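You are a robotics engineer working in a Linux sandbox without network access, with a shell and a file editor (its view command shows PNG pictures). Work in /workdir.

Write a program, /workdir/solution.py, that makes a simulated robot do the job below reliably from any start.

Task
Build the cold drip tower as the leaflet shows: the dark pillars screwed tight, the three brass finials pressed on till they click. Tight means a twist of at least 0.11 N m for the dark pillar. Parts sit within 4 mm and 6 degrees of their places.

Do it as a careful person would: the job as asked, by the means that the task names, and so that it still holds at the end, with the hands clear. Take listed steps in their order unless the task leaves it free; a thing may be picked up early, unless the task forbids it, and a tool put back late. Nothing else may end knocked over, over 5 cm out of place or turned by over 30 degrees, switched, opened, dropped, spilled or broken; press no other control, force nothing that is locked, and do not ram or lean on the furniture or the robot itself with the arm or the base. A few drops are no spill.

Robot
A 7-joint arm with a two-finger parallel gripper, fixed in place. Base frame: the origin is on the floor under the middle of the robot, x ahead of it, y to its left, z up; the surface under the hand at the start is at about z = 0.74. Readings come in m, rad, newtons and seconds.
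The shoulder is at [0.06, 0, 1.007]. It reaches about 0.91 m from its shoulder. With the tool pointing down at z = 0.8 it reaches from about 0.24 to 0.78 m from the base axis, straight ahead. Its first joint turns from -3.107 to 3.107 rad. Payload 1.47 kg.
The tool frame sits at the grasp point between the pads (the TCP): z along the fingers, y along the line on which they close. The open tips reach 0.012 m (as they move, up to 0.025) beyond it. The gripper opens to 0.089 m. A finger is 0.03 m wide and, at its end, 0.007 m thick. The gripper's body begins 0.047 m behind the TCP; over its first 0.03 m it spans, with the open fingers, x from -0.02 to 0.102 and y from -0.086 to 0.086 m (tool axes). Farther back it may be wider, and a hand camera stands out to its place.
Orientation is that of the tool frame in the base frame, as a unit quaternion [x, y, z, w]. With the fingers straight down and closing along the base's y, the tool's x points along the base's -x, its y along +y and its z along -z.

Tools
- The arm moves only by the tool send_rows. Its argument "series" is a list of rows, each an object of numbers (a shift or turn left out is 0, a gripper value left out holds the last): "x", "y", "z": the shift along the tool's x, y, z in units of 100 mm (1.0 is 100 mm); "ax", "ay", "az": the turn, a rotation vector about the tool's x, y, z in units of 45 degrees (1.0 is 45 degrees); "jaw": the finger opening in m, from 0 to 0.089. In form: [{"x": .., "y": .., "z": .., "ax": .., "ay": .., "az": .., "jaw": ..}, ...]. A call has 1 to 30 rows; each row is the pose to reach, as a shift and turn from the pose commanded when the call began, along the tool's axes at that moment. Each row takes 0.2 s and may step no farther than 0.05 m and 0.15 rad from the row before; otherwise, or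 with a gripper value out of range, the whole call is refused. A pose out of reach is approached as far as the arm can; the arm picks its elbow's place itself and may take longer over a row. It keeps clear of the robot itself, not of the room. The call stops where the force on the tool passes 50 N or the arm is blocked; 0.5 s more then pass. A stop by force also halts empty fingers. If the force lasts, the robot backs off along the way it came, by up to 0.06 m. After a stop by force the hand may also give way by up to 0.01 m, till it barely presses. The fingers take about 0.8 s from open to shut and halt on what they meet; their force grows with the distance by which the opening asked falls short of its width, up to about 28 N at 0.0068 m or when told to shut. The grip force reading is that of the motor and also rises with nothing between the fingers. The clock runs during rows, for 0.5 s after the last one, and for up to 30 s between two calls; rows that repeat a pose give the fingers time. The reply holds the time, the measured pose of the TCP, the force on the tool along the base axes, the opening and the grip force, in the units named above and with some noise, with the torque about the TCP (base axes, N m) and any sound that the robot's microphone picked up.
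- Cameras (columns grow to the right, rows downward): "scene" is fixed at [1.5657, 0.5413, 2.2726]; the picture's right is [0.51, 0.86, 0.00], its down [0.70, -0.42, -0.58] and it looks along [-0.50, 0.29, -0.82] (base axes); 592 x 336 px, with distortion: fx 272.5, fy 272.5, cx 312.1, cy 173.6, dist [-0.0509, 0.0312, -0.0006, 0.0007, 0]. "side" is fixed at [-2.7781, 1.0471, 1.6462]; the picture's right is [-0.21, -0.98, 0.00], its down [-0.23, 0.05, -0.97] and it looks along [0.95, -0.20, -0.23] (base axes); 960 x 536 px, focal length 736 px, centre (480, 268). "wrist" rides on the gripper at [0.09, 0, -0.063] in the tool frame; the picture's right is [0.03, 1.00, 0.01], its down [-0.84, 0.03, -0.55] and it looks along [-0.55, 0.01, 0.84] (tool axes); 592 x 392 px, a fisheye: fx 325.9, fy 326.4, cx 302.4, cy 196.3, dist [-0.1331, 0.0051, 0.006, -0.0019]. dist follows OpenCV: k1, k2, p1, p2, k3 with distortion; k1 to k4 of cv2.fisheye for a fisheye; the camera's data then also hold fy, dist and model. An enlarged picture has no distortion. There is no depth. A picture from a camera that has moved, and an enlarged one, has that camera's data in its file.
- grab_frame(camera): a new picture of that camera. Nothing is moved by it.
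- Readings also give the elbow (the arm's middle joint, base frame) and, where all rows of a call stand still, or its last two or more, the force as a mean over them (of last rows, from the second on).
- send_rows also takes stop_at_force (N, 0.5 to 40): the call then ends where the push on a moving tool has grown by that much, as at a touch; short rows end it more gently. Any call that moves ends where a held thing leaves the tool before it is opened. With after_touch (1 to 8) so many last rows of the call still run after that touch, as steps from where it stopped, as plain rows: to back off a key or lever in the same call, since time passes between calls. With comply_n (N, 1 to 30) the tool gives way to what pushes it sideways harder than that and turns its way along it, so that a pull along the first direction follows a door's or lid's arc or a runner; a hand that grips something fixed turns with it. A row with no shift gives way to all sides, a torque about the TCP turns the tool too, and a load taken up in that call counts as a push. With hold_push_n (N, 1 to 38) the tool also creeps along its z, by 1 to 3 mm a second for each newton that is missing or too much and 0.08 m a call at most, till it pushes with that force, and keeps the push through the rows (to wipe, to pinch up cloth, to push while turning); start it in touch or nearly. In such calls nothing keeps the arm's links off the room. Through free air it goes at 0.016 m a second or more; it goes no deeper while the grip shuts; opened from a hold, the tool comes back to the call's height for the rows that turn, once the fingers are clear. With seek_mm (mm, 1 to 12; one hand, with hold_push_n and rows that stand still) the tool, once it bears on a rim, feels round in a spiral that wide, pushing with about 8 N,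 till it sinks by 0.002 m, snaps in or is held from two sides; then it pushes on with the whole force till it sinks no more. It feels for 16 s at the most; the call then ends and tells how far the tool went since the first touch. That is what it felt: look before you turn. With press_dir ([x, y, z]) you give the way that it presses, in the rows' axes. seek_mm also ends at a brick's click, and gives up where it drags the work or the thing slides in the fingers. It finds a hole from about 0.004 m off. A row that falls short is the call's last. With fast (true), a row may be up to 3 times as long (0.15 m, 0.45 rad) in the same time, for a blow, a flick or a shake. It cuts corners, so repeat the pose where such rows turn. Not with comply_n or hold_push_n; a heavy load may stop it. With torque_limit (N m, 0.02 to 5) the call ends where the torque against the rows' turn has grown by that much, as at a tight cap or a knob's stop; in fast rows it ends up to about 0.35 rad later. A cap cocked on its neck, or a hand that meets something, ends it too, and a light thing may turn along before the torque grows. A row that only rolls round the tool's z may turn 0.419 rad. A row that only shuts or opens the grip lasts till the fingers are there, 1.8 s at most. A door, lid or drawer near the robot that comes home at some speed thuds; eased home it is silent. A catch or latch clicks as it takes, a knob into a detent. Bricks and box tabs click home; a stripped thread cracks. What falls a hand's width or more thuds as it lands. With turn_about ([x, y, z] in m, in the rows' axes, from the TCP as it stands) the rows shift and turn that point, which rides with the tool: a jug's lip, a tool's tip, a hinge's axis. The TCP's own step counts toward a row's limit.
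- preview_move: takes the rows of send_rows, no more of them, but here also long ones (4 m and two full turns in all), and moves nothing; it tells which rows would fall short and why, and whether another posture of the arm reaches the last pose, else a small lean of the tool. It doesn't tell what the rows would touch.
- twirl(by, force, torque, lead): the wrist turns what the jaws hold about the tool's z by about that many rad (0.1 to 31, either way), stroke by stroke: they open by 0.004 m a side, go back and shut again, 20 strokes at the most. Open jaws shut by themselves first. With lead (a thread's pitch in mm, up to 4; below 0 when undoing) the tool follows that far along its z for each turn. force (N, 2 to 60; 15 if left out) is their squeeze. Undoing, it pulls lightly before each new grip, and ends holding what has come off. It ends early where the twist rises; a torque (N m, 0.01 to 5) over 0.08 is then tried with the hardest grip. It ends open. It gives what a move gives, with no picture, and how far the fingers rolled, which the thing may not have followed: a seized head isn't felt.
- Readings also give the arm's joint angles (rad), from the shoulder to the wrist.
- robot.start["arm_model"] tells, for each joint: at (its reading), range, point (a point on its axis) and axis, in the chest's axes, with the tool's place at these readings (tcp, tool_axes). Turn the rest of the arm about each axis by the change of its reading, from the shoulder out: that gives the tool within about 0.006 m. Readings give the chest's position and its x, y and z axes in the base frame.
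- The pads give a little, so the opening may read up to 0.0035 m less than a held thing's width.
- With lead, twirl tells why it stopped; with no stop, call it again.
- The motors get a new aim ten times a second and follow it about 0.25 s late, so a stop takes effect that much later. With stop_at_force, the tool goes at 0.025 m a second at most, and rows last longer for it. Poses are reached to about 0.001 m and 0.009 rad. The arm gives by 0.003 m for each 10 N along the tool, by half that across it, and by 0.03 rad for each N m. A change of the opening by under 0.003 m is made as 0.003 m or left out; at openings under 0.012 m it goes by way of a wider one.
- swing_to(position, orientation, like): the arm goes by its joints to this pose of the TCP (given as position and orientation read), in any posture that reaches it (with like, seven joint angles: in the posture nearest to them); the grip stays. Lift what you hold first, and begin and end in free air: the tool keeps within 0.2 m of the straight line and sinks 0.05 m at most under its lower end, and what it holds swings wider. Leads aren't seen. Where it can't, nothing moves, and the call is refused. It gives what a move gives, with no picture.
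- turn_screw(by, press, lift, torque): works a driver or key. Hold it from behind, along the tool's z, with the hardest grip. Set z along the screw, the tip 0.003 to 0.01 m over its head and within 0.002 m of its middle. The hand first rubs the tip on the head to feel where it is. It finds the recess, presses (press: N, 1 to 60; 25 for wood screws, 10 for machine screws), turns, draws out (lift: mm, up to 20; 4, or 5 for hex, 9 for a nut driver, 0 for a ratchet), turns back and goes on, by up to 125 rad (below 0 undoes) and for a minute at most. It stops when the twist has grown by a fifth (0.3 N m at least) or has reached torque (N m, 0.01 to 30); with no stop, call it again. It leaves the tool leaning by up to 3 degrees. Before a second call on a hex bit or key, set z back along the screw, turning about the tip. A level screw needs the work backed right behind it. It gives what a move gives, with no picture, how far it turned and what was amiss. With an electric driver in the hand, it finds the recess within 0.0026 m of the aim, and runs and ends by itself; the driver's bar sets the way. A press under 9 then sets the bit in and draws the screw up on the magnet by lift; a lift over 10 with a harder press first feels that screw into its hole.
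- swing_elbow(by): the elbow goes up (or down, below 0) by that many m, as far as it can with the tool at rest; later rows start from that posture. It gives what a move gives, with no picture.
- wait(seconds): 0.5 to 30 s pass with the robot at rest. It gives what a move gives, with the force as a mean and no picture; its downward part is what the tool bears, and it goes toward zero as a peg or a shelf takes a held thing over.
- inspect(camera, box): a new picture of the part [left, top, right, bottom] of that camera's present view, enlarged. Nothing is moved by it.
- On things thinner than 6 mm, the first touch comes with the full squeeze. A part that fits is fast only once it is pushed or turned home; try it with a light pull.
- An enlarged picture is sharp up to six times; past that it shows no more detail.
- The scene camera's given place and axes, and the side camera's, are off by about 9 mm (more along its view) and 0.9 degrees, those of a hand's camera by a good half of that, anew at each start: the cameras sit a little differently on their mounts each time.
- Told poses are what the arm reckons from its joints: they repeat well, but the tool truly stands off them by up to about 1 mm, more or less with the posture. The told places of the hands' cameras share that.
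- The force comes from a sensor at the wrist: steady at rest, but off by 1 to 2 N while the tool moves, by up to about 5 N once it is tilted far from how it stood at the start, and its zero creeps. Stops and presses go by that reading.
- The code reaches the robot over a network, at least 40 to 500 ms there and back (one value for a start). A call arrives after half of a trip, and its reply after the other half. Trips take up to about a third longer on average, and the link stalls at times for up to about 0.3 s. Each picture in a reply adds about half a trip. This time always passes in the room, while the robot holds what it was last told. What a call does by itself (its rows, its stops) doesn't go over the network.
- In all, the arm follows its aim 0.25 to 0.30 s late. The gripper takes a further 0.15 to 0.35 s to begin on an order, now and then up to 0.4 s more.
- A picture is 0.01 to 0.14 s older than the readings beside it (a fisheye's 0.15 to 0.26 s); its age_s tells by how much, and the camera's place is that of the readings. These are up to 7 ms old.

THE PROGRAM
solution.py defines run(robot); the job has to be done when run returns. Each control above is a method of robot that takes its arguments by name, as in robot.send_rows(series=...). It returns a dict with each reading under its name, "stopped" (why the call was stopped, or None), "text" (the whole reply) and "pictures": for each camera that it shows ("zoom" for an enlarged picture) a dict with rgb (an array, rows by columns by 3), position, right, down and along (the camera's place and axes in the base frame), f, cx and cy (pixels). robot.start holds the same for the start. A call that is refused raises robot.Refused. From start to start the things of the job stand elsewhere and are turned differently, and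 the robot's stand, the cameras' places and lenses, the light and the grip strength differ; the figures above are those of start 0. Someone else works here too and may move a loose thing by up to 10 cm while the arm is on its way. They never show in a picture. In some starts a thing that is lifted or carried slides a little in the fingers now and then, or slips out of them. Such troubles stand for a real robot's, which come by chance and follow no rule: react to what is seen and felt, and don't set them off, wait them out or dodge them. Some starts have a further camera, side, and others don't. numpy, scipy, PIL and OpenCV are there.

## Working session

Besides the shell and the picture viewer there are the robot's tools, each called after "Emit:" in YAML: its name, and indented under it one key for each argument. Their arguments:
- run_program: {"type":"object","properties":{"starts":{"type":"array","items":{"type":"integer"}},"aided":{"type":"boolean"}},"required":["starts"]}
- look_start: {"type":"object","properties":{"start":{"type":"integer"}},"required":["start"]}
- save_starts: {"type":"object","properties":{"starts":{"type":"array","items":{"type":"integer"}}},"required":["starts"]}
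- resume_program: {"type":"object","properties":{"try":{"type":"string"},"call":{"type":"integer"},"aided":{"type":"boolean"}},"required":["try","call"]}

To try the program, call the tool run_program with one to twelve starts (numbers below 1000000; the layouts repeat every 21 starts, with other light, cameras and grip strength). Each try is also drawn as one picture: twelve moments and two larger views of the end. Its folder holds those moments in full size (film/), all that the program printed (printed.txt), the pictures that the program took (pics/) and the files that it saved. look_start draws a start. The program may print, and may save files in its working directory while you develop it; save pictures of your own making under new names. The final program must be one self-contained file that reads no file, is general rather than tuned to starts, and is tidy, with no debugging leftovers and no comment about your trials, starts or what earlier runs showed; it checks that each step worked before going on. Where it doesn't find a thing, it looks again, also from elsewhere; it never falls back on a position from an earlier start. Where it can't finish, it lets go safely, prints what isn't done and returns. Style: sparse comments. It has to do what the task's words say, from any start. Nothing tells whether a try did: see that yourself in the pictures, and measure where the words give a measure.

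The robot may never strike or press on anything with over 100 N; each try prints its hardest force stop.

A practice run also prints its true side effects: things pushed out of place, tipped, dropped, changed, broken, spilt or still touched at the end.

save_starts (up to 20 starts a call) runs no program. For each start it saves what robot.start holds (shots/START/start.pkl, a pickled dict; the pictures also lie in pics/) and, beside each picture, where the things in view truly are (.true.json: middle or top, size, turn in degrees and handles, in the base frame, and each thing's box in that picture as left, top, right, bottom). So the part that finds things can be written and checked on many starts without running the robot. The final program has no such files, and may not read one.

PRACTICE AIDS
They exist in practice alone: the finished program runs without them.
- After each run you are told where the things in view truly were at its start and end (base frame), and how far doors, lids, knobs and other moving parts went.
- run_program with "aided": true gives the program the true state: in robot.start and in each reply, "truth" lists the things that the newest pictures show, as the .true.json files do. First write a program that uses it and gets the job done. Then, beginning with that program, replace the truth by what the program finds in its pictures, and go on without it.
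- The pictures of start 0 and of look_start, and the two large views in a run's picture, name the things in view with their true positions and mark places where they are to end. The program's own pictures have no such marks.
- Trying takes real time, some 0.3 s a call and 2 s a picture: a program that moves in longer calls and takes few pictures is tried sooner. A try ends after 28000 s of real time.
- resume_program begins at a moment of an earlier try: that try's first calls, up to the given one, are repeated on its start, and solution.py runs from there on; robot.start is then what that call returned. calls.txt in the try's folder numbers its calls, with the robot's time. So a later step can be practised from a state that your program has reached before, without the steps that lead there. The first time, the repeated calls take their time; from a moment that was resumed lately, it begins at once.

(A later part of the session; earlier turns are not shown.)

View /tmp/a.png

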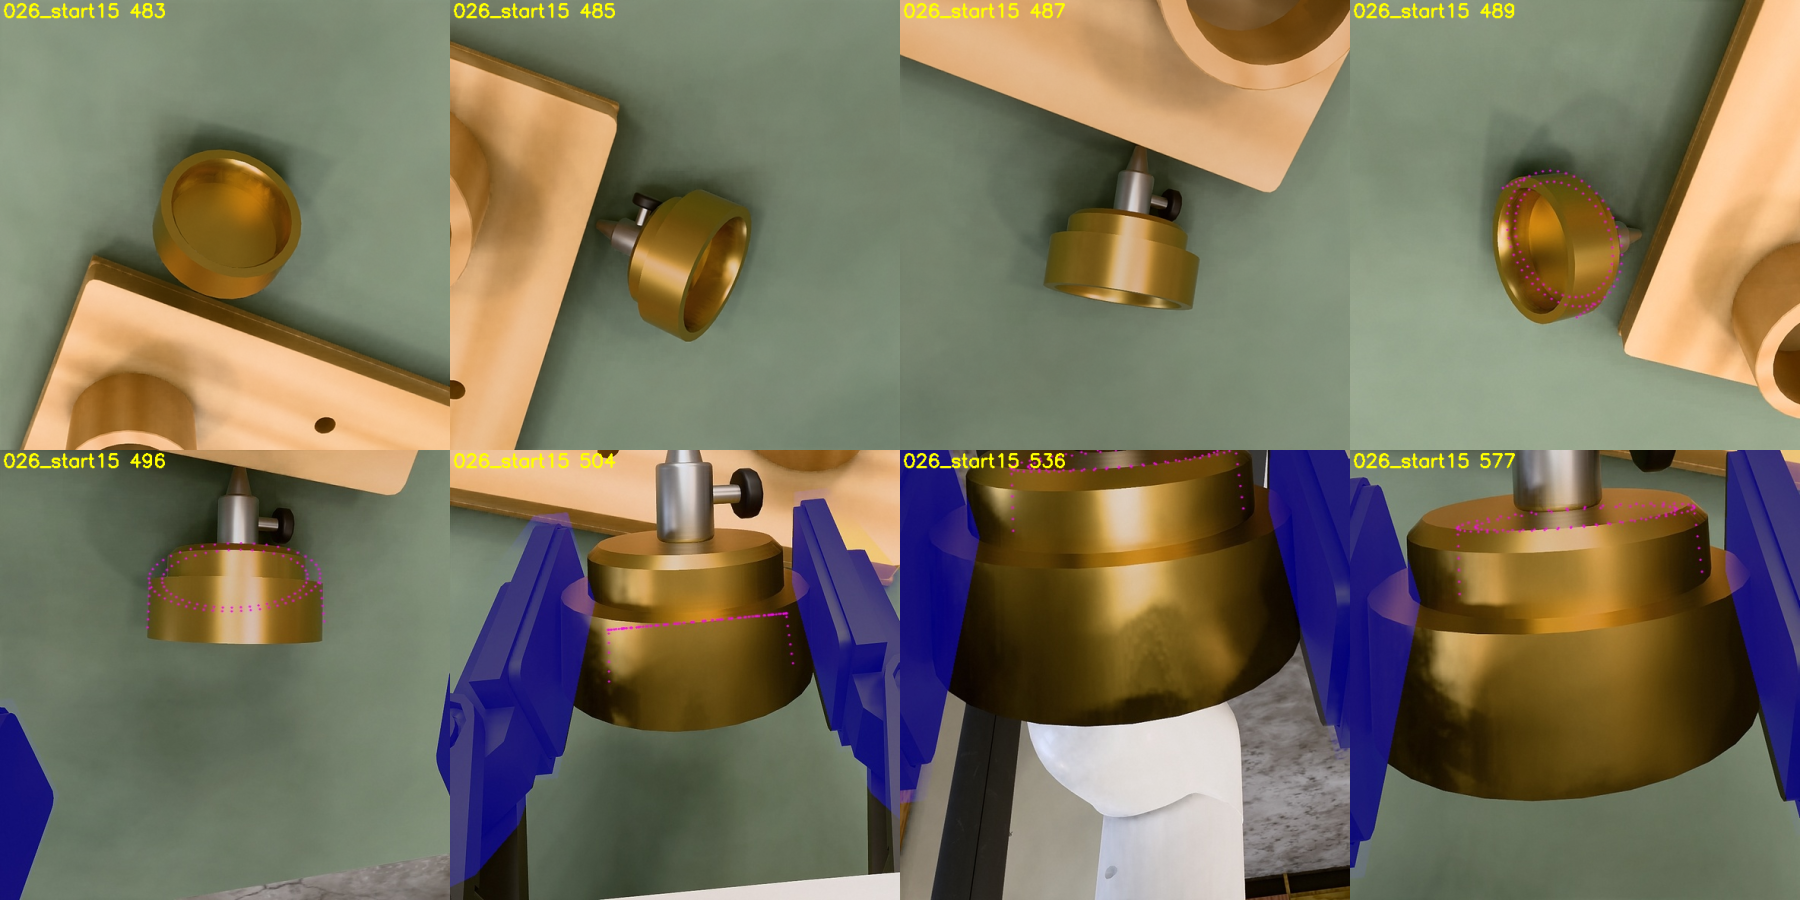

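```bash
cd /workdir && wc -l src/*.py && cat src/10_geometry.py src/15_parts.py
```

```text
  123 src/10_geometry.py
  163 src/15_parts.py
  324 src/20_view.py
  111 src/30_arm.py
  240 src/40_hand.py
  361 src/50_eye.py
  420 src/60_build.py
 1742 total
"""Builds the cold drip tower, guided by the wrist camera and the force sensor."""
import contextlib
import copy
import functools
import heapq
import itertools
from dataclasses import dataclass, field

import cv2
import numpy as np
from scipy import ndimage
from scipy.optimize import least_squares
from scipy.sparse.csgraph import dijkstra
from scipy.spatial.distance import cdist
from scipy.spatial.transform import Rotation

MM = 0.001
EX, EY, UP = np.eye(3)


class Trouble(Exception):
    """A step did not work out, but may on another try."""


class Stuck(Exception):
    """The job cannot be finished."""


# ---------------------------------------------------------------- geometry

def norm(v):
    return np.linalg.norm(v, axis=-1)


def unit(v):
    return v / norm(v)[..., None]


def wrap(angle, period=2 * np.pi):
    return (angle + period / 2) % period - period / 2


def heading(angle):
    return np.stack([np.cos(angle), np.sin(angle), np.zeros_like(angle)], -1)


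def bearing(v):
    return np.arctan2(v[..., 1], v[..., 0])


def at_height(p, z):
    return np.array([p[0], p[1], z])


def turn(vector):
    return Rotation.from_rotvec(vector).as_matrix()


def turn_of(matrix):
    return Rotation.from_matrix(matrix).as_rotvec()


def angle_between(a, b):
    return np.arctan2(norm(np.cross(a, b)), a @ b)


def turn_onto(a, b):
    axis = np.cross(a, b)
    return turn(axis / (norm(axis) + 1e-12) * angle_between(a, b))


def tool_axes(azimuth, lean=0.0):
    """Fingers down and leaning towards azimuth, the side on which the camera sits."""
    out = heading(azimuth)
    z = np.sin(lean) * out - np.cos(lean) * UP
    x = np.cos(lean) * out + np.sin(lean) * UP
    return np.stack([x, np.cross(z, x), z], 1)


def spokes(count, normal=UP):
    return heading(np.arange(count) * 2 * np.pi / count) @ turn_onto(UP, normal).T


def shifted(pose, shift):
    return pose[0] + shift, pose[1]


def between(start, goal, step):
    """Poses along the straight way, the goal last."""
    spin = turn_of(goal[1] @ start[1].T)
    count = int(max(norm(goal[0] - start[0]) / step, norm(spin) / 0.12)) + 1
    return [(start[0] + k * (goal[0] - start[0]), turn(k * spin) @ start[1]) for k in np.arange(1, count + 1) / count]


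def carried(balls, pose):
    return np.c_[pose[0] + balls[:, :3] @ pose[1].T, balls[:, 3]]


def post(foot, height, radius):
    """An upright cylinder in the form (foot, axis, length, radius)."""
    return np.r_[foot, UP, height, radius]


def gaps(balls, cylinders):
    """For each ball (x, y, z, radius), its gap to the nearest of the cylinders."""
    centres, feet, axes = balls[:, :3], cylinders[:, :3], cylinders[:, 3:6]
    along = centres @ axes.T - (feet * axes).sum(1)
    beside = np.sqrt(np.maximum(cdist(centres, feet, "sqeuclidean") - along ** 2, 0)) - cylinders[:, 7]
    beyond = np.maximum(-along, along - cylinders[:, 6])
    distances = np.hypot(np.maximum(beside, 0), np.maximum(beyond, 0)) + np.minimum(np.maximum(beside, beyond), 0)
    return distances.min(1) - balls[:, 3]


def clearance(balls, cylinders):
    return gaps(np.atleast_2d(balls), cylinders).min()


def disc(radius, step):
    ticks = np.arange(-int(radius / step), int(radius / step) + 1) * step
    points = np.stack(np.meshgrid(ticks, ticks, [0.0]), -1).reshape(-1, 3)
    return points[norm(points) <= radius]


# ---------------------------------------------------------------- the kit
# Measures are millimetres of a kit with its pillars 66 mm from the middle; the scale is measured.

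PITCH_RADIUS = 66
THIRDS = np.arange(3) * 2 * np.pi / 3


@dataclass(eq=False)
class Kind:
    """A part that is round about its axis; heights count from its lowest point."""
    name: str
    stack: list                                  # cylinders (radius, top), from the bottom up
    rings: list                                  # edges (radius, height, degrees seen to each side)
    flanks: list = field(default_factory=list)   # outlines of cylinders (radius, bottom, top)
    domes: list = field(default_factory=list)    # outlines of balls (radius, height, from and to degrees)
    holes: list = field(default_factory=list)    # edges (radius, height) of the three pillar holes
    tints: list = field(default_factory=list)    # (radius, height, whether the colour there is warm)
    count: int = 1
    rest: float = 0                              # its height over the table in the kit
    on_side: float = np.pi / 2                   # its tilt when it lies on its side
    holds: list = field(default_factory=list)    # where to grip it (width, height, lowest height for the fingers)
    entry: float = 0                             # how far it slides into its seat
    proud: float = 0                             # how much of that is left to screwing or pressing

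    @property
    def height(self):
        return self.stack[-1][1]

    @property
    def radius(self):
        return max(radius for radius, _ in self.stack)


BASE = Kind("tower base", [(89, 28), (42, 35)], [(87.4, 28, 180), (41.7, 35, 180), (37.1, 35, 180)],
            holes=[(4.2, 28), (7.15, 28)], tints=[(20, 28, True), (80, 28, True)])
INSERT = Kind("insert", [(7.15, 0)], [(4.2, 0, 180), (7.15, 0, 180)])
DARK = Kind("dark pillar", [(4, 10), (10.5, 118), (4, 141)], [(10.4, 11, 80), (10.3, 118, 150), (3.1, 141, 180)],
            [(10.4, 14, 116), (3.9, 122, 138)], tints=[(0, 60, True), (0, 85, True), (0, 110, True)],
            count=3, rest=10, holds=[(21, 104, 80), (21, 70, 45), (21, 35, 14)], entry=10, proud=5)
PALE = Kind("pale pillar", [(10.5, 130), (4, 150)], [(10.5, 2, 80), (10.4, 130, 150), (3.9, 149.2, 180)],
            [(10.5, 4, 128), (3.9, 134, 148)], tints=[(0, 70, True), (0, 100, True), (0, 125, True)],
            count=3, rest=20, holds=[(21, 116, 90), (21, 75, 50), (21, 35, 10)], entry=13)
CARAFE = Kind("glass carafe", [(36, 50), (31, 62), (25, 70), (22.4, 92)],
              [(22.4, 70, 180), (22.4, 85.8, 180), (36, 4.5, 80)], [(36.1, 5, 40), (22.4, 73, 83)],
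              tints=[(22.4, 78, True), (0, 20, False)], holds=[(44.8, 84, 73), (72, 25, 8)], entry=7)
SHELF = Kind("round shelf", [(82, 10)], [(81.4, 9.7, 180), (21.2, 10, 180)], holes=[(4.8, 10)],
             tints=[(35, 10, True), (74, 10, True)], count=2, rest=15, holds=[(67, 7, 1.5)], entry=23)
TUBE = Kind("glass tube", [(19.5, 12), (28, 85)], [(28.2, 66, 180), (28.2, 76.2, 180)], [(28.1, 15, 84)],
            tints=[(28.3, 71, False), (0, 40, False), (0, 64, False)], holds=[(56, 72, 50), (56, 36, 16)], entry=12)
BASKET = Kind("coffee basket", [(24, 60), (28, 70)], [(27.9, 69.7, 180), (23.8, 70, 180), (23.8, 0, 80)],
              [(24, 4, 45)], tints=[(8, 66, True), (36, 70, False)],
              on_side=1.5, holds=[(56, 67, 60.5), (48, 28, 8)], entry=60)
CUP = Kind("brass drip cup", [(12, 24), (19.5, 34), (25, 49)], [(25.1, 49, 180), (21.4, 49, 180)], [(25.3, 36, 48)],
           tints=[(12, 45, True), (23, 49, True)], rest=24, on_side=1.33, holds=[(50, 45, 36.5)], entry=12)
GLOBE = Kind("glass globe", [(19.8, 12), (28, 19), (37, 29), (44.5, 68), (39, 77), (33, 85), (27.4, 103)],
             [(27.3, 86, 180), (27.3, 99, 180)], [(27.3, 88, 97), (19.6, 3, 12)], [(44.4, 50, 60, 180)],
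             tints=[(27.4, 92, False), (20, 50, False)], holds=[(54.4, 96, 86), (39.6, 5, -30)], entry=12)
COVER = Kind("globe cover", [(23, 8), (29, 13), (10, 33)], [(23, 0, 180), (28.9, 13, 180), (9.6, 31.4, 180)],
             [(9.7, 23, 31)], tints=[(21, 13, True), (39, 13, False)],
             on_side=2.3, holds=[(19.5, 27, 15.5), (58, 11, 3)], entry=9)
FINIAL = Kind("brass finial", [(8.5, 11), (9.3, 24)], [(8.2, 0, 70)], [(8.45, 1, 10)], [(9.35, 15.4, 0, 110)],
              tints=[(0, 5, True), (0, 17, True)], count=3, on_side=1.5, holds=[(19, 15.4, 5)], entry=10, proud=3)
KIT = [SHELF, BASKET, COVER, GLOBE, CARAFE, TUBE, DARK, CUP, PALE, FINIAL]
GLASS = [CARAFE, TUBE, GLOBE]


@dataclass(eq=False)
class Part:
    """A part in its place; or, with arrays of feet and axes, a crowd of places that it may have."""
    kind: Kind
    size: float                # metres for each millimetre of its kind
    foot: np.ndarray
    axes: np.ndarray = field(default_factory=lambda: np.eye(3))
    score: float = 0.0

    def __getitem__(self, index):
        return self.placed(self.foot[index], self.axes[index] if self.axes.ndim == 3 else self.axes)

    @property
    def axis(self):
        return self.axes[..., 2]

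    @property
    def middle(self):
        return self.at(self.kind.height / 2)

    @property
    def top(self):
        return self.at(self.kind.height)

    @property
    def radius(self):
        return self.kind.radius * self.size

    @property
    def entry(self):
        return self.kind.entry * self.size

    @property
    def tilt(self):
        return angle_between(self.axis, UP)

    @property
    def lying(self):
        return np.sin(self.tilt) > 0.3

    @property
    def bottom(self):
        """The height of its lowest point."""
        heights = [0] + [top for _, top in self.kind.stack]
        return np.min([self.at(height)[..., 2] - radius * self.size * np.sin(self.tilt)
                       for k, (radius, _) in enumerate(self.kind.stack) for height in heights[k:k + 2]], 0)

    def at(self, height):
        return self.foot + height * self.size * self.axis

    def pillar_places(self, height):
        return self.at(height) + PITCH_RADIUS * self.size * heading(THIRDS) @ self.axes.T

    def cylinders(self):
        bottoms = [0] + [top for _, top in self.kind.stack]
        return np.array([np.r_[self.at(bottom), self.axis, (top - bottom) * self.size, radius * self.size]
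                         for bottom, (radius, top) in zip(bottoms, self.kind.stack)])

    def balls(self):
        balls = []
        for cylinder in self.cylinders():
            length, radius = cylinder[6:]
            thick = radius if radius < 12 * MM else min(8 * MM, length / 2)
            ring = (radius - thick) * spokes(int((radius - thick) / (3 * MM)) + 1, self.axis)
            for height in np.linspace(thick, length - thick, int(length / (18 * MM)) + 1):
                balls += [np.r_[point, thick] for point in cylinder[:3] + height * self.axis + ring]
        return np.array(balls)

    def placed(self, foot, axes=None, score=0.0):
        return Part(self.kind, self.size, foot, self.axes if axes is None else axes, score)

    def pointed(self, middle, axis):
        side = unit(np.cross(axis, [0.6, 0.8, 0.01]))
        return self.placed(middle - self.kind.height / 2 * self.size * axis, np.stack([side, np.cross(axis, side), axis], -1))

    def resting(self, spot, axis):
        """Along this axis, with its middle over the spot and its lowest point level with it."""
        part = self.pointed(spot, axis)
        return part.placed(part.foot + (spot[..., 2] - part.bottom)[..., None] * UP)

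    def nudged(self, change):
        """Shifted and turned about its middle."""
        spin = turn(change[3:])
        return self.placed(self.middle + change[:3] + spin @ (self.foot - self.middle), spin @ self.axes)

    def carried(self, pose):
        """From the tool frame into the base frame."""
        return self.placed(pose[0] + pose[1] @ self.foot, pose[1] @ self.axes)

    def seen_from(self, pose):
        """From the base frame into the tool frame."""
        return self.placed((self.foot - pose[0]) @ pose[1], pose[1].T @ self.axes, self.score)

    def update(self, seen):
        self.foot, self.axes, self.score = seen.foot, seen.axes, seen.score
```

```bash
cd /workdir && cat src/20_view.py src/30_arm.py
```

```text
# ---------------------------------------------------------------- pictures

class View:
    """A wrist picture with its camera, corrected by the error (shift, turn) of its mount."""

    def __init__(self, picture, mount):
        self.picture = picture
        self.tones = np.log(np.asarray(picture["rgb"], np.float32) + 25)
        self.warmth = self.tones[..., 0] - self.tones[..., 2]
        self.focal = np.array([picture["f"], picture.get("fy", picture["f"])])
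        self.middle = np.array([picture["cx"], picture["cy"]]) - 0.5
        self.fisheye = list(picture["dist"]) if picture.get("model") == "fisheye" else None
        self.clear = np.ones(self.tones.shape[:2], np.float32)
        self.fresh = 1.0
        self.remount(mount)

    def remount(self, mount):
        told = np.stack([self.picture[name] for name in ("right", "down", "along")], 1)
        self.origin = self.picture["position"] + told @ mount[:3]
        self.axes = told @ turn(mount[3:])

    def project(self, points):
        local = (points - self.origin) @ self.axes
        if self.fisheye is None:
            flat = local[..., :2] / np.maximum(local[..., 2:], 1e-4)
        else:
            off = np.hypot(local[..., 0], local[..., 1]) + 1e-12
            angle = np.arctan2(off, local[..., 2])
            bent = angle * np.polyval(np.r_[self.fisheye[::-1], 1], angle ** 2)
            flat = local[..., :2] * (np.where(angle < 0.93, bent, 9) / off)[..., None]
        return flat * self.focal + self.middle

    def rays(self, pixels):
        flat = cv2.fisheye.undistortPoints(((pixels - self.middle) / self.focal)[None], np.eye(3), np.array(self.fisheye))
        return unit(np.c_[flat[0], np.ones(len(pixels))] @ self.axes.T)

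    def facing(self, points, least=0.7):
        return np.flatnonzero(unit(points - self.origin) @ self.axes[:, 2] > least)

    def pixel_size(self, point):
        return norm(point - self.origin) / self.focal[0]

    def hide(self, points):
        """Marks what lies behind the hull of these points as not to be seen."""
        pixels = self.project(points[self.facing(points, 0.6 if self.fisheye else 0.3)])
        if len(pixels) > 2:
            cv2.fillConvexPoly(self.clear, cv2.convexHull(np.round(pixels).astype(np.int32)), 0)

    def without(self, parts):
        """The same view with these parts blotted out."""
        view = copy.copy(self)
        view.clear = self.clear.copy()
        for cylinder in (cylinder for part in parts for cylinder in part.cylinders()):
            rim = cylinder[:3] + (cylinder[7] + 1.5 * MM) * spokes(24, cylinder[3:6])
            view.hide(np.vstack([rim, rim + cylinder[6] * cylinder[3:6]]))
        return view

    def since(self, earlier, level):
        """The same view, in which edges count only where it differs from an earlier one from the same place."""
        rays = self.rays(np.indices(self.clear.shape)[::-1].reshape(2, -1).T.copy())
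        points = self.origin + rays * ((level - self.origin[2]) / np.minimum(rays[:, 2:], -0.1))
        before = lookup(earlier.tones, earlier.project(points).reshape(*self.clear.shape, 2))
        now, before = (cv2.GaussianBlur(tones, (0, 0), 1) for tones in (self.tones, before))
        now -= np.median(now - before, (0, 1))
        change = norm(now - np.clip(now, cv2.erode(before, None), cv2.dilate(before, None)))
        view = copy.copy(self)
        view.fresh = cv2.dilate(np.clip(cv2.blur(change, (3, 3)) / 0.04 - 0.7, 0, 1), None, iterations=3)
        return view

    def edge_field(self, blur):
        """Direction of the edges as a doubled angle, about 1 long at any clear edge."""
        smooth = cv2.GaussianBlur(self.tones, (0, 0), blur)
        across, down = (cv2.Sobel(smooth, cv2.CV_32F, *order, scale=blur / 8) for order in ((1, 0), (0, 1)))
        xx, yy, xy = (across ** 2).sum(2), (down ** 2).sum(2), (across * down).sum(2)
        weight = self.clear * self.fresh / (xx + yy + 0.04 ** 2)
        return np.dstack([(xx - yy) * weight, 2 * xy * weight, self.clear])

    def silhouettes(self, point, neutral):
        """The same view with nothing in it but the shapes of brass things, free of reflections."""
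        width = int(2 * MM / self.pixel_size(point)) * 2 + 1
        glare = (self.picture["rgb"][..., 0] > 248).astype(np.float32)
        glare *= cv2.blur(glare, (12 * width, 12 * width)) < 0.3
        brass = np.clip(cv2.GaussianBlur(self.warmth + 0.8 * glare, (0, 0), 0.7) - neutral, 0.25, 0.8)
        brass = cv2.morphologyEx(brass, cv2.MORPH_CLOSE, cv2.getStructuringElement(cv2.MORPH_ELLIPSE, (width, width)))
        view = copy.copy(self)
        view.tones, view.warmth = np.dstack([brass] * 3), brass + neutral - 0.25
        return view


def lookup(image, pixels):
    return cv2.remap(image, pixels.astype(np.float32), None, cv2.INTER_LINEAR)


def nearest(views, point):
    return sorted(views, key=lambda view: norm(view.origin - point))[:4]


def arc(radius, first, last, spacing):
    count = int(np.sqrt(radius * 20) * np.radians(last - first) / spacing) + 1
    angles = np.radians(first + (last - first) * (np.arange(count) + 0.5) / count)
    return [(np.cos(angle), side * np.sin(angle)) for angle in angles for side in (-1, 1)]


@functools.cache
def edge_points(kind, spacing, holes):
    """Places and directions of the edges: to the front, sideways, along the axis, across the ray, along x and y."""
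    circles = [(*ring, 0, 0) for ring in kind.rings]
    circles += [(*hole, 180, x, y) for hole in kind.holes if holes for x, y, _ in PITCH_RADIUS * heading(THIRDS)]
    rows = [[(radius * cos, radius * sin, height, 0, x, y), (-sin, cos, 0, 0, 0, 0)]
            for radius, height, seen, x, y in circles for cos, sin in arc(radius, 0, seen, spacing)]
    rows += [[(0, radius * sin, height, radius * cos, 0, 0), (0, cos, 0, -sin, 0, 0)]
             for radius, height, first, last in kind.domes for cos, sin in arc(radius, first, last, spacing)]
    rows += [[(0, side * radius, height, 0, 0, 0), (0, 0, 1, 0, 0, 0)] for radius, bottom, top in kind.flanks
             for height in np.linspace(bottom, top, int((top - bottom) / spacing) + 2) for side in (-1, 1)]
    return np.moveaxis(np.array(rows), 1, 0)


@functools.cache
def unhidden(kind, spacing, holes):
    """Which edge points the part leaves in sight, when seen at every tenth degree from its axis."""
    points, angles = edge_points(kind, spacing, holes)[0][:, :3], np.radians(np.arange(5, 190, 10))
    rays = np.stack([np.sin(angles) * np.sign(np.cos(angles)), 0 * angles, np.cos(angles)], 1)
    probes = points[:, None] + np.arange(2, 90, 2)[:, None] * rays[:, None, None]
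    radii, tops = np.array([(0, 0.7)] + kind.stack + [(0, np.inf)]).T
    inside = norm(probes[..., :2]) < radii[np.searchsorted(tops - 0.5, probes[..., 2])] - 1.2
    return ~inside.any(2) | (kind in GLASS + [FINIAL])


def outline(part, view, spacing, holes=True):
    """For each place of the part: pixels along its edges, their normals, and their shares of its length."""
    places, directions = edge_points(part.kind, spacing, holes)
    ray = unit(view.origin - np.atleast_2d(part.middle))
    side, upward = unit(np.cross(part.axis, ray) + 1e-9), np.clip((ray * part.axis).sum(1), -1, 1)
    front = np.cross(side, part.axis) * np.where(upward < 0, -1, 1)[:, None]
    frames = np.stack(np.broadcast_arrays(front, side, part.axis, np.cross(ray, side), part.axes[..., 0], part.axes[..., 1]), 1)
    points, directions = part.foot[..., None, :] + part.size * places @ frames, directions @ frames
    pixels = view.project(points)
    along = unit(view.project(points + 1e-4 * directions) - pixels + 1e-12)
    lengths = np.sqrt(1.001 - (directions * unit(points - view.origin)).sum(2) ** 2)
    lengths *= 1e-6 + unhidden(part.kind, spacing, holes)[np.degrees(np.arccos(upward)).astype(int) // 10]
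    return pixels, along[..., ::-1] * [1, -1], lengths / lengths.sum(1, keepdims=True)


def edge_scores(crowd, views, step):
    """How well the outline lies on edges, from 0 to 1, for each place of a part."""
    total, seen = np.zeros((2, len(crowd.foot)))
    for view in views:
        near = view.facing(crowd.middle)
        if not len(near):
            continue
        edges = view.edge_field(max(0.8, 0.4 * step / np.median(view.pixel_size(crowd.foot[near]))))
        for batch in np.array_split(near, len(near) // 1000 + 1):
            pixels, normals, shares = outline(crowd[batch], view, 4 if crowd.kind is FINIAL else 9, False)
            found, (nx, ny) = lookup(edges, pixels), np.moveaxis(normals, 2, 0)
            total[batch] += (shares * (found[..., 0] * (nx * nx - ny * ny) + found[..., 1] * 2 * nx * ny)).sum(1)
            seen[batch] += (shares * found[..., 2]).sum(1)
    return total / np.maximum(seen, min(1.5, 0.8 * seen.max(initial=0.3)))


def tint_scores(crowd, views, neutral):
    """How well the colours are met, from 0 to 1, for each place of a part."""
    total, seen = np.zeros((2, len(crowd.kind.tints), len(crowd.foot)))
    for view in views:
        warmth = np.dstack([view.warmth, view.clear])
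        near = view.facing(crowd.middle)
        for batch in np.array_split(near, len(near) // 20000 + 1) if len(near) else []:
            for index, (radius, height, tint) in enumerate(crowd.kind.tints):
                ring = crowd.size * (height * crowd.axis + radius * spokes(8 if radius else 1, crowd.axis))
                found = lookup(warmth, view.project(crowd.foot[batch, None] + ring))
                excess = found[..., 0] - neutral
                met = excess / 0.15 - 0.6 if tint else 2 - excess / 0.17
                total[index, batch] += (np.clip(met, 0, 1) * found[..., 1]).mean(1)
                seen[index, batch] += found[..., 1].mean(1)
    return ((total + 0.02) / (seen + 0.05)).min(0)


def edge_offsets(view, pixels, normals, reach):
    """Distance in pixels along each normal to the likeliest edge, and that edge's weight."""
    reach = max(reach, 1.5)
    step = max(0.5, reach / 12)
    offsets = np.arange(-np.ceil(reach / step) - 3, np.ceil(reach / step) + 4) * step
    line = pixels[:, None] + offsets[:, None] * normals[:, None]
    along = normals[:, None, ::-1] * [1, -1]
    tones = sum(np.exp(0.5 * lookup(view.tones, line + k * along)) for k in (-2, -1, 0, 1, 2))
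    slope = norm(ndimage.gaussian_filter1d(tones, max(1, 1 / step), 1, order=1)) / step
    slope /= tones.mean((1, 2))[:, None]
    before, here, after = slope[:, 2:-4], slope[:, 3:-3], slope[:, 4:-2]
    strength = here / (here + 0.02)
    merit = strength * (here >= before) * (here > after) * np.exp(-(offsets[3:-3] / reach) ** 2)
    best = np.arange(len(pixels)), merit.argmax(1)
    fine = 0.5 * (after - before)[best] / np.maximum((2 * here - before - after)[best], 1e-9)
    clear = lookup(view.clear, line[:, 3:-3]).min(1) > 0.9
    weight = np.clip(here[best] / 0.012 - 0.4, 0, 1) * (merit[best] > 0) * clear
    return offsets[3:-3][best[1]] + np.clip(fine, -1, 1) * step, weight, clear


def refine(part, views, slack, reach=2 * MM, frame=np.eye(3)):
    """Fits the outline to the edges; slack is the doubt about its shift and turn along frame's axes."""
    basis = np.kron(np.eye(2), frame) * slack
    state, fitted = np.zeros(6), part
    for width in np.geomspace(reach, 0.6 * MM, 6):
        slopes, misses, weights, met, seen = [], [], [], 0, 0
        for view in views:
            (pixels,), (normals,), (shares,) = outline(fitted, view, 2)
            pixel = view.pixel_size(fitted.middle)
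            miss, weight, clear = edge_offsets(view, pixels, normals, width / pixel)
            moved = [outline(part.nudged(basis @ (state + step)), view, 2)[0][0] for step in 1e-3 * np.eye(6)]
            slopes.append(((np.array(moved) - pixels) * normals).sum(2).T * 1e3 * pixel)
            misses.append(miss * pixel)
            weights.append(weight * shares / shares.max() / (0.5 * MM + pixel) ** 2)
            met += shares @ (weight * (np.abs(miss) * pixel < 0.4 * MM + 0.5 * pixel))
            seen += shares @ clear
        slope, miss, weight = np.vstack(slopes), np.concatenate(misses), np.concatenate(weights)
        change = np.zeros(6)
        for spread in (1, 0.5, 0.3, 0.3):
            trust = weight / (1 + ((miss - slope @ change) / (spread * width)) ** 2)
            change = np.linalg.solve((slope.T * trust) @ slope + np.eye(6), (slope.T * trust) @ miss - state)
        state += change
        fitted = part.nudged(basis @ state)
        fitted.score = met / max(seen, 0.3)
    return fitted


def search(guesses, views, shifts, step, neutral=None, count=1):
    """The best distinct places of a part among the guesses, each tried at all the shifts."""
    found = []
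    for guess in guesses:
        feet = guess.foot + shifts
        tint = np.ones(len(feet)) if neutral is None else tint_scores(guess.placed(feet), views, neutral)
        feet, tint = feet[tint > 0.41], tint[tint > 0.41]
        scores = edge_scores(guess.placed(feet), views, step) * np.minimum(1, tint / 0.7)
        for _ in range(count if len(feet) else 0):
            best = scores.argmax()
            found.append(guess.placed(feet[best], score=scores[best]))
            scores[norm(feet - feet[best]) < 1.6 * guess.kind.radius * guess.size] = -1
    distinct = []
    for part in sorted(found, key=lambda part: -part.score):
        if all(norm(part.middle - other.middle) > 1.6 * part.kind.radius * part.size for other in distinct):
            distinct.append(part)
    return distinct[:count]


def hunt(part, views, spot, spread, count):
    """The likeliest distinct poses of a part that rests any way up about this spot, or a little higher."""
    chance, half = np.random.default_rng(0), part.kind.height / 2 * part.size
    coarse, lever = min(8 * MM, 0.45 * half + 0.1 * part.radius), max(half, part.radius)
    axes = unit(chance.normal(size=(30000, 3)) * [1, 1, 0.5]) + chance.choice([0, 0, 0, 0, 0, 2, 9, -9], (30000, 1)) * UP
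    spots = spot + spread * (chance.choice(disc(1, 0.02), len(axes)) + (chance.random((len(axes), 1)) ** 2 - 0.1) * UP)
    crowd = part.resting(spots, unit(np.abs(axes) * UP + axes + 2 * UP if part.kind is SHELF else axes))
    scores, found = edge_scores(crowd, views, coarse), []
    while len(found) < count and scores.max() > 0:
        first = crowd[scores.argmax()]
        alike = np.flatnonzero((norm(crowd.middle - first.middle) < lever) & (crowd.axis @ first.axis > 0) & (scores > 0))
        leaders, scores[alike] = crowd[alike[np.argsort(-scores[alike])[:100]]], 0
        for step in np.geomspace(coarse, 1.5 * MM, 8):
            noise = chance.normal(size=(3, len(leaders.foot), 2000 // len(leaders.foot), 3))
            noise[:2] *= np.linspace(0, 0.8 * step, noise.shape[2])[:, None]
            middles = leaders.middle[:, None] + 0.7 * noise[0] + 0.6 * noise[2, ..., :1] * noise[1]
            young = part.pointed(middles.reshape(-1, 3), unit(leaders.axis[:, None] + noise[1] / lever).reshape(-1, 3))
            merits = edge_scores(young, views, step).reshape(noise.shape[1:3])
            kept = np.argsort(-merits.max(1))[:len(merits) * 2 // 3 + 1]
            leaders = young[kept * merits.shape[1] + merits[kept].argmax(1)]
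        found.append(part.placed(leaders.foot[0], leaders.axes[0], merits.max()))
    return sorted(found, key=lambda pose: -pose.score)


def spin_to_holes(part, views):
    """The base or a shelf, turned about its axis so that its holes lie on the dark spots."""
    angles = np.radians(np.arange(360))
    rings = np.array([PITCH_RADIUS + off for off in (-1.5, 1.5, -8, 8)])[:, None, None] * heading(angles)
    points = part.at(part.kind.holes[0][1]) + part.size * rings @ part.axes.T
    darkness = np.zeros(360)
    for view in views:
        pixels = view.project(points)
        red = lookup(view.tones, pixels)[..., 0]
        darkness += (red[2:].min(0) - red[:2].mean(0)) * (lookup(view.clear, pixels).min(0) > 0.9)
    darkness = ndimage.gaussian_filter1d(darkness.reshape(3, 120).sum(0), 2, mode="wrap")
    return part.placed(part.foot, part.axes @ turn(angles[darkness.argmax()] * UP))


def shade(pillar, views):
    """How much lighter a standing pillar is than the board round its foot."""
    points = np.stack([np.linspace(pillar.at(60), pillar.at(110), 12), pillar.at(5) + 19 * MM * spokes(12)])
    reds = [lookup(view.tones, view.project(points))[..., 0] for view in views]
    return np.median([np.median(body) - np.percentile(board, 70) for body, board in reds])


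def stereo_points(views):
    """Points of the room that two successive views have in common."""
    sift, features, points = cv2.SIFT_create(contrastThreshold=0.015), [], []
    for view in views:
        spots, looks = sift.detectAndCompute(view.picture["rgb"], view.clear.astype(np.uint8))
        if len(spots) > 2:
            features.append((view.origin, view.rays(np.array([spot.pt for spot in spots]) - 0.25), looks))
    for (here, rays, looks), (there, next_rays, next_looks) in zip(features, features[1:]):
        meeting = np.abs(unit(np.cross(rays, there - here)) @ next_rays.T) < 0.007
        for pair in cv2.BFMatcher().knnMatch(looks, next_looks, 2, mask=meeting.astype(np.uint8)):
            if len(pair) == 2 and pair[0].distance < min(0.6 * pair[1].distance, 250):
                ray, other = rays[pair[0].queryIdx], next_rays[pair[0].trainIdx]
                points.append(here + np.linalg.lstsq(np.c_[ray, -other], there - here, rcond=None)[0][0] * ray)
    return np.reshape(points, (-1, 3))


def leaflet_cylinders(points, table):
    """The leaflet, which is the largest sloping plane among the points, as a pile of level cylinders."""
    points = points[(points[:, 2] > table + 0.02) & (points[:, 2] < table + 0.35) & (norm(points[:, :2]) < 1.2)]
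    sheet, chance = [], np.random.default_rng(0)
    for _ in range(2000 if len(points) > 40 else 0):
        a, b, c = chance.choice(points, 3, replace=False)
        normal = unit(np.cross(b - a, c - a) + 1e-12)
        near = points[(np.abs((points - a) @ normal) < 5 * MM) & (norm(points - (a + b + c) / 3) < 0.3)]
        if len(near) > len(sheet) and 0.2 < abs(normal[2]) < 0.85:
            sheet = near
    if len(sheet) < 40:
        return []
    middle = sheet.mean(0)
    normal = np.linalg.svd(sheet - middle, full_matrices=False)[2][2]
    across = unit(np.cross(UP, normal))
    slope = np.cross(normal, across)
    left, right = np.percentile((sheet - middle) @ across, [1, 99]) + [-0.05, 0.05]
    return [np.r_[middle + left * across + (z - middle[2]) * slope / slope[2], across, right - left, 8 * MM]
            for z in table + np.arange(0, 0.29, 0.012)]


# ---------------------------------------------------------------- the arm

OPEN = 0.089
# Balls about the wrist: back along the forearm, along the elbow's axis, along the wrist's, to the tool's, along that; radius.
LINKS = MM * np.array([(0, 0, 0, 0, 0, 52), (0, 0, -65, 0, 0, 50), (60, 0, -75, 0, 0, 42), (115, 0, -55, 0, 0, 42),
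                       (160, 0, -5, 0, 0, 50), (215, 0, 0, 0, 0, 50), (280, 0, 0, 0, 0, 58), (290, -70, 0, 0, 0, 65),
                       (0, 0, 70, 0, 0, 54), (0, 0, 65, 65, 0, 52), (0, 0, 0, 76, 0, 52), (0, 0, 0, 76, 50, 50)])


class Arm:
    """Kinematics of the arm, used to try motions before they are made."""

    def __init__(self, start):
        model, chest = start["arm_model"], np.array(start["chest position"])
        self.at = np.array(model["at"])
        self.low, self.high = np.array(model["range"]).T
        self.points = np.array(model["point"] + [model["tcp"]]) + chest
        self.axes = unit(np.array(model["axis"]))
        self.tool = Rotation.from_matrix(np.array(model["tool_axes"]).T).as_matrix()
        self.skew = np.array([np.cross(np.eye(3), axis) for axis in self.axes])
        self.shoulder = self.points[0]

    def forward(self, joints):
        """Joint points with the TCP last, joint axes, and the tool's axes."""
        change = (joints - self.at)[:, None, None]
        turns = np.eye(3) + np.sin(change) * self.skew + (1 - np.cos(change)) * self.skew @ self.skew
        frames = np.array(list(itertools.accumulate(turns, np.matmul)))
        links = np.einsum("nij,nj->ni", frames, np.diff(self.points, axis=0))
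        points = np.cumsum(np.vstack([self.shoulder, links]), 0)
        return points, np.einsum("nij,nj->ni", frames, self.axes), frames[-1] @ self.tool

    def pose(self, joints):
        points, _, axes = self.forward(joints)
        return points[-1], axes

    def azimuth(self, point):
        return bearing(point - self.shoulder)

    def reach(self, point):
        return norm((point - self.shoulder)[..., :2])

    def place(self, azimuth, reach, height):
        return at_height(self.shoulder + reach * heading(azimuth), height)

    def attitude(self, pose):
        """The tool's roll and its leans outwards and sideways, as seen from the shoulder."""
        axes = turn(-self.azimuth(pose[0]) * UP) @ pose[1]
        lean = turn_onto(-UP, axes[:, 2])
        sideways, inward, _ = turn_of(lean)
        return bearing(lean.T @ axes[:, 0]), -inward, sideways

    def solve(self, pose, seed=None):
        """The joints for the pose, with the elbow up or as in the seed; or None."""
        roll, outward, sideways = self.attitude(pose)
        upright = [self.azimuth(pose[0]), 0.2, 0, 1.7, sideways, 1.3 - 0.5 * outward, -roll]
        joints, free = np.array(upright if seed is None else seed), np.arange(7) != 2
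        for _ in range(25):
            points, pivots, tool = self.forward(joints)
            error = np.r_[pose[0] - points[-1], 0.3 * turn_of(pose[1] @ tool.T)]
            if norm(error) < 0.3 * MM:
                return joints
            jacobian = np.c_[np.cross(pivots, points[-1] - points[:7]), 0.3 * pivots][free]
            step = np.linalg.solve(jacobian @ jacobian.T + 1e-4 * np.eye(6), jacobian @ error)
            joints[free] += step / max(1, 2 * np.abs(step).max())
        return None

    def comfortable(self, joints):
        """Whether every joint has room to spare, with the elbow and the wrist not stretched."""
        return np.all((joints > self.low + 0.12) & (joints < self.high - 0.12)) and joints[3] > 0.65 and joints[5] > 0.15

    def swing(self, start, end, step):
        """Postures from start to end, between which the hand moves by about this step."""
        shares = np.linspace(0, 1, 9)
        poses = [self.pose(start + share * (end - start)) for share in shares]
        pace = max(max(norm(a[0] - b[0]), 0.2 * norm(turn_of(a[1].T @ b[1]))) for a, b in zip(poses, poses[1:]))
        return np.linspace(start, end, int(pace / shares[1] / step) + 2)[1:]

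    def balls(self, joints):
        """The forearm and the wrist, which bulge sideways along the axes of their joints."""
        points, axes, _ = self.forward(joints)
        frame = np.array([-axes[4], axes[3], axes[5], np.cross(axes[6], axes[5]), axes[6]])
        return np.c_[points[5] + LINKS[:, :5] @ frame, LINKS[:, 5]]


def fingertip(opening):
    """How far the tips reach beyond the TCP at this opening."""
    return np.sqrt(0.055 ** 2 - (opening / 2 - 0.009) ** 2) - 0.030


def finger_corners(opening):
    sections = [(x, y, -back) for back, thick in ((0, 8), (42, 17)) for x in (-15.5, 15.5) for y in (0, thick)]
    return np.array(sections) * MM + [0, opening / 2, fingertip(opening)]


def finger_balls(opening):
    half, tip = opening / 2 / MM, fingertip(opening) / MM
    finger = [(x, half + 3.5, tip - back, 4) for x in (-12, 0, 12) for back in (4, 12)]
    finger += [(x, half + size, tip - back, size) for x in (-9, 9) for back, size in ((22, 6), (33, 8))]
    finger += [(0, half + 14, tip - 47, 15), (0, half + 25, tip - 62, 16), (0, half / 2 + 35, tip / 2 - 76, 18)]
    return np.array(finger) * MM


def hand_balls(opening):
    """The gripper with its camera as balls (x, y, z, radius) in the tool frame."""
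    body = np.array([(0, 0, -67, 20), (0, 22, -105, 40), (0, -22, -105, 40), (0, 0, -145, 44), (0, 0, -195, 46),
                     (0, 0, -247, 50), (95, 0, -75, 30), (68, 0, -110, 14), (45, 0, -135, 14),
                     (-55, 0, -125, 22), (-55, 0, -150, 22)]) * MM
    finger = finger_balls(min(opening, OPEN))
    return np.vstack([finger, finger * [1, -1, 1, 1], body])
```

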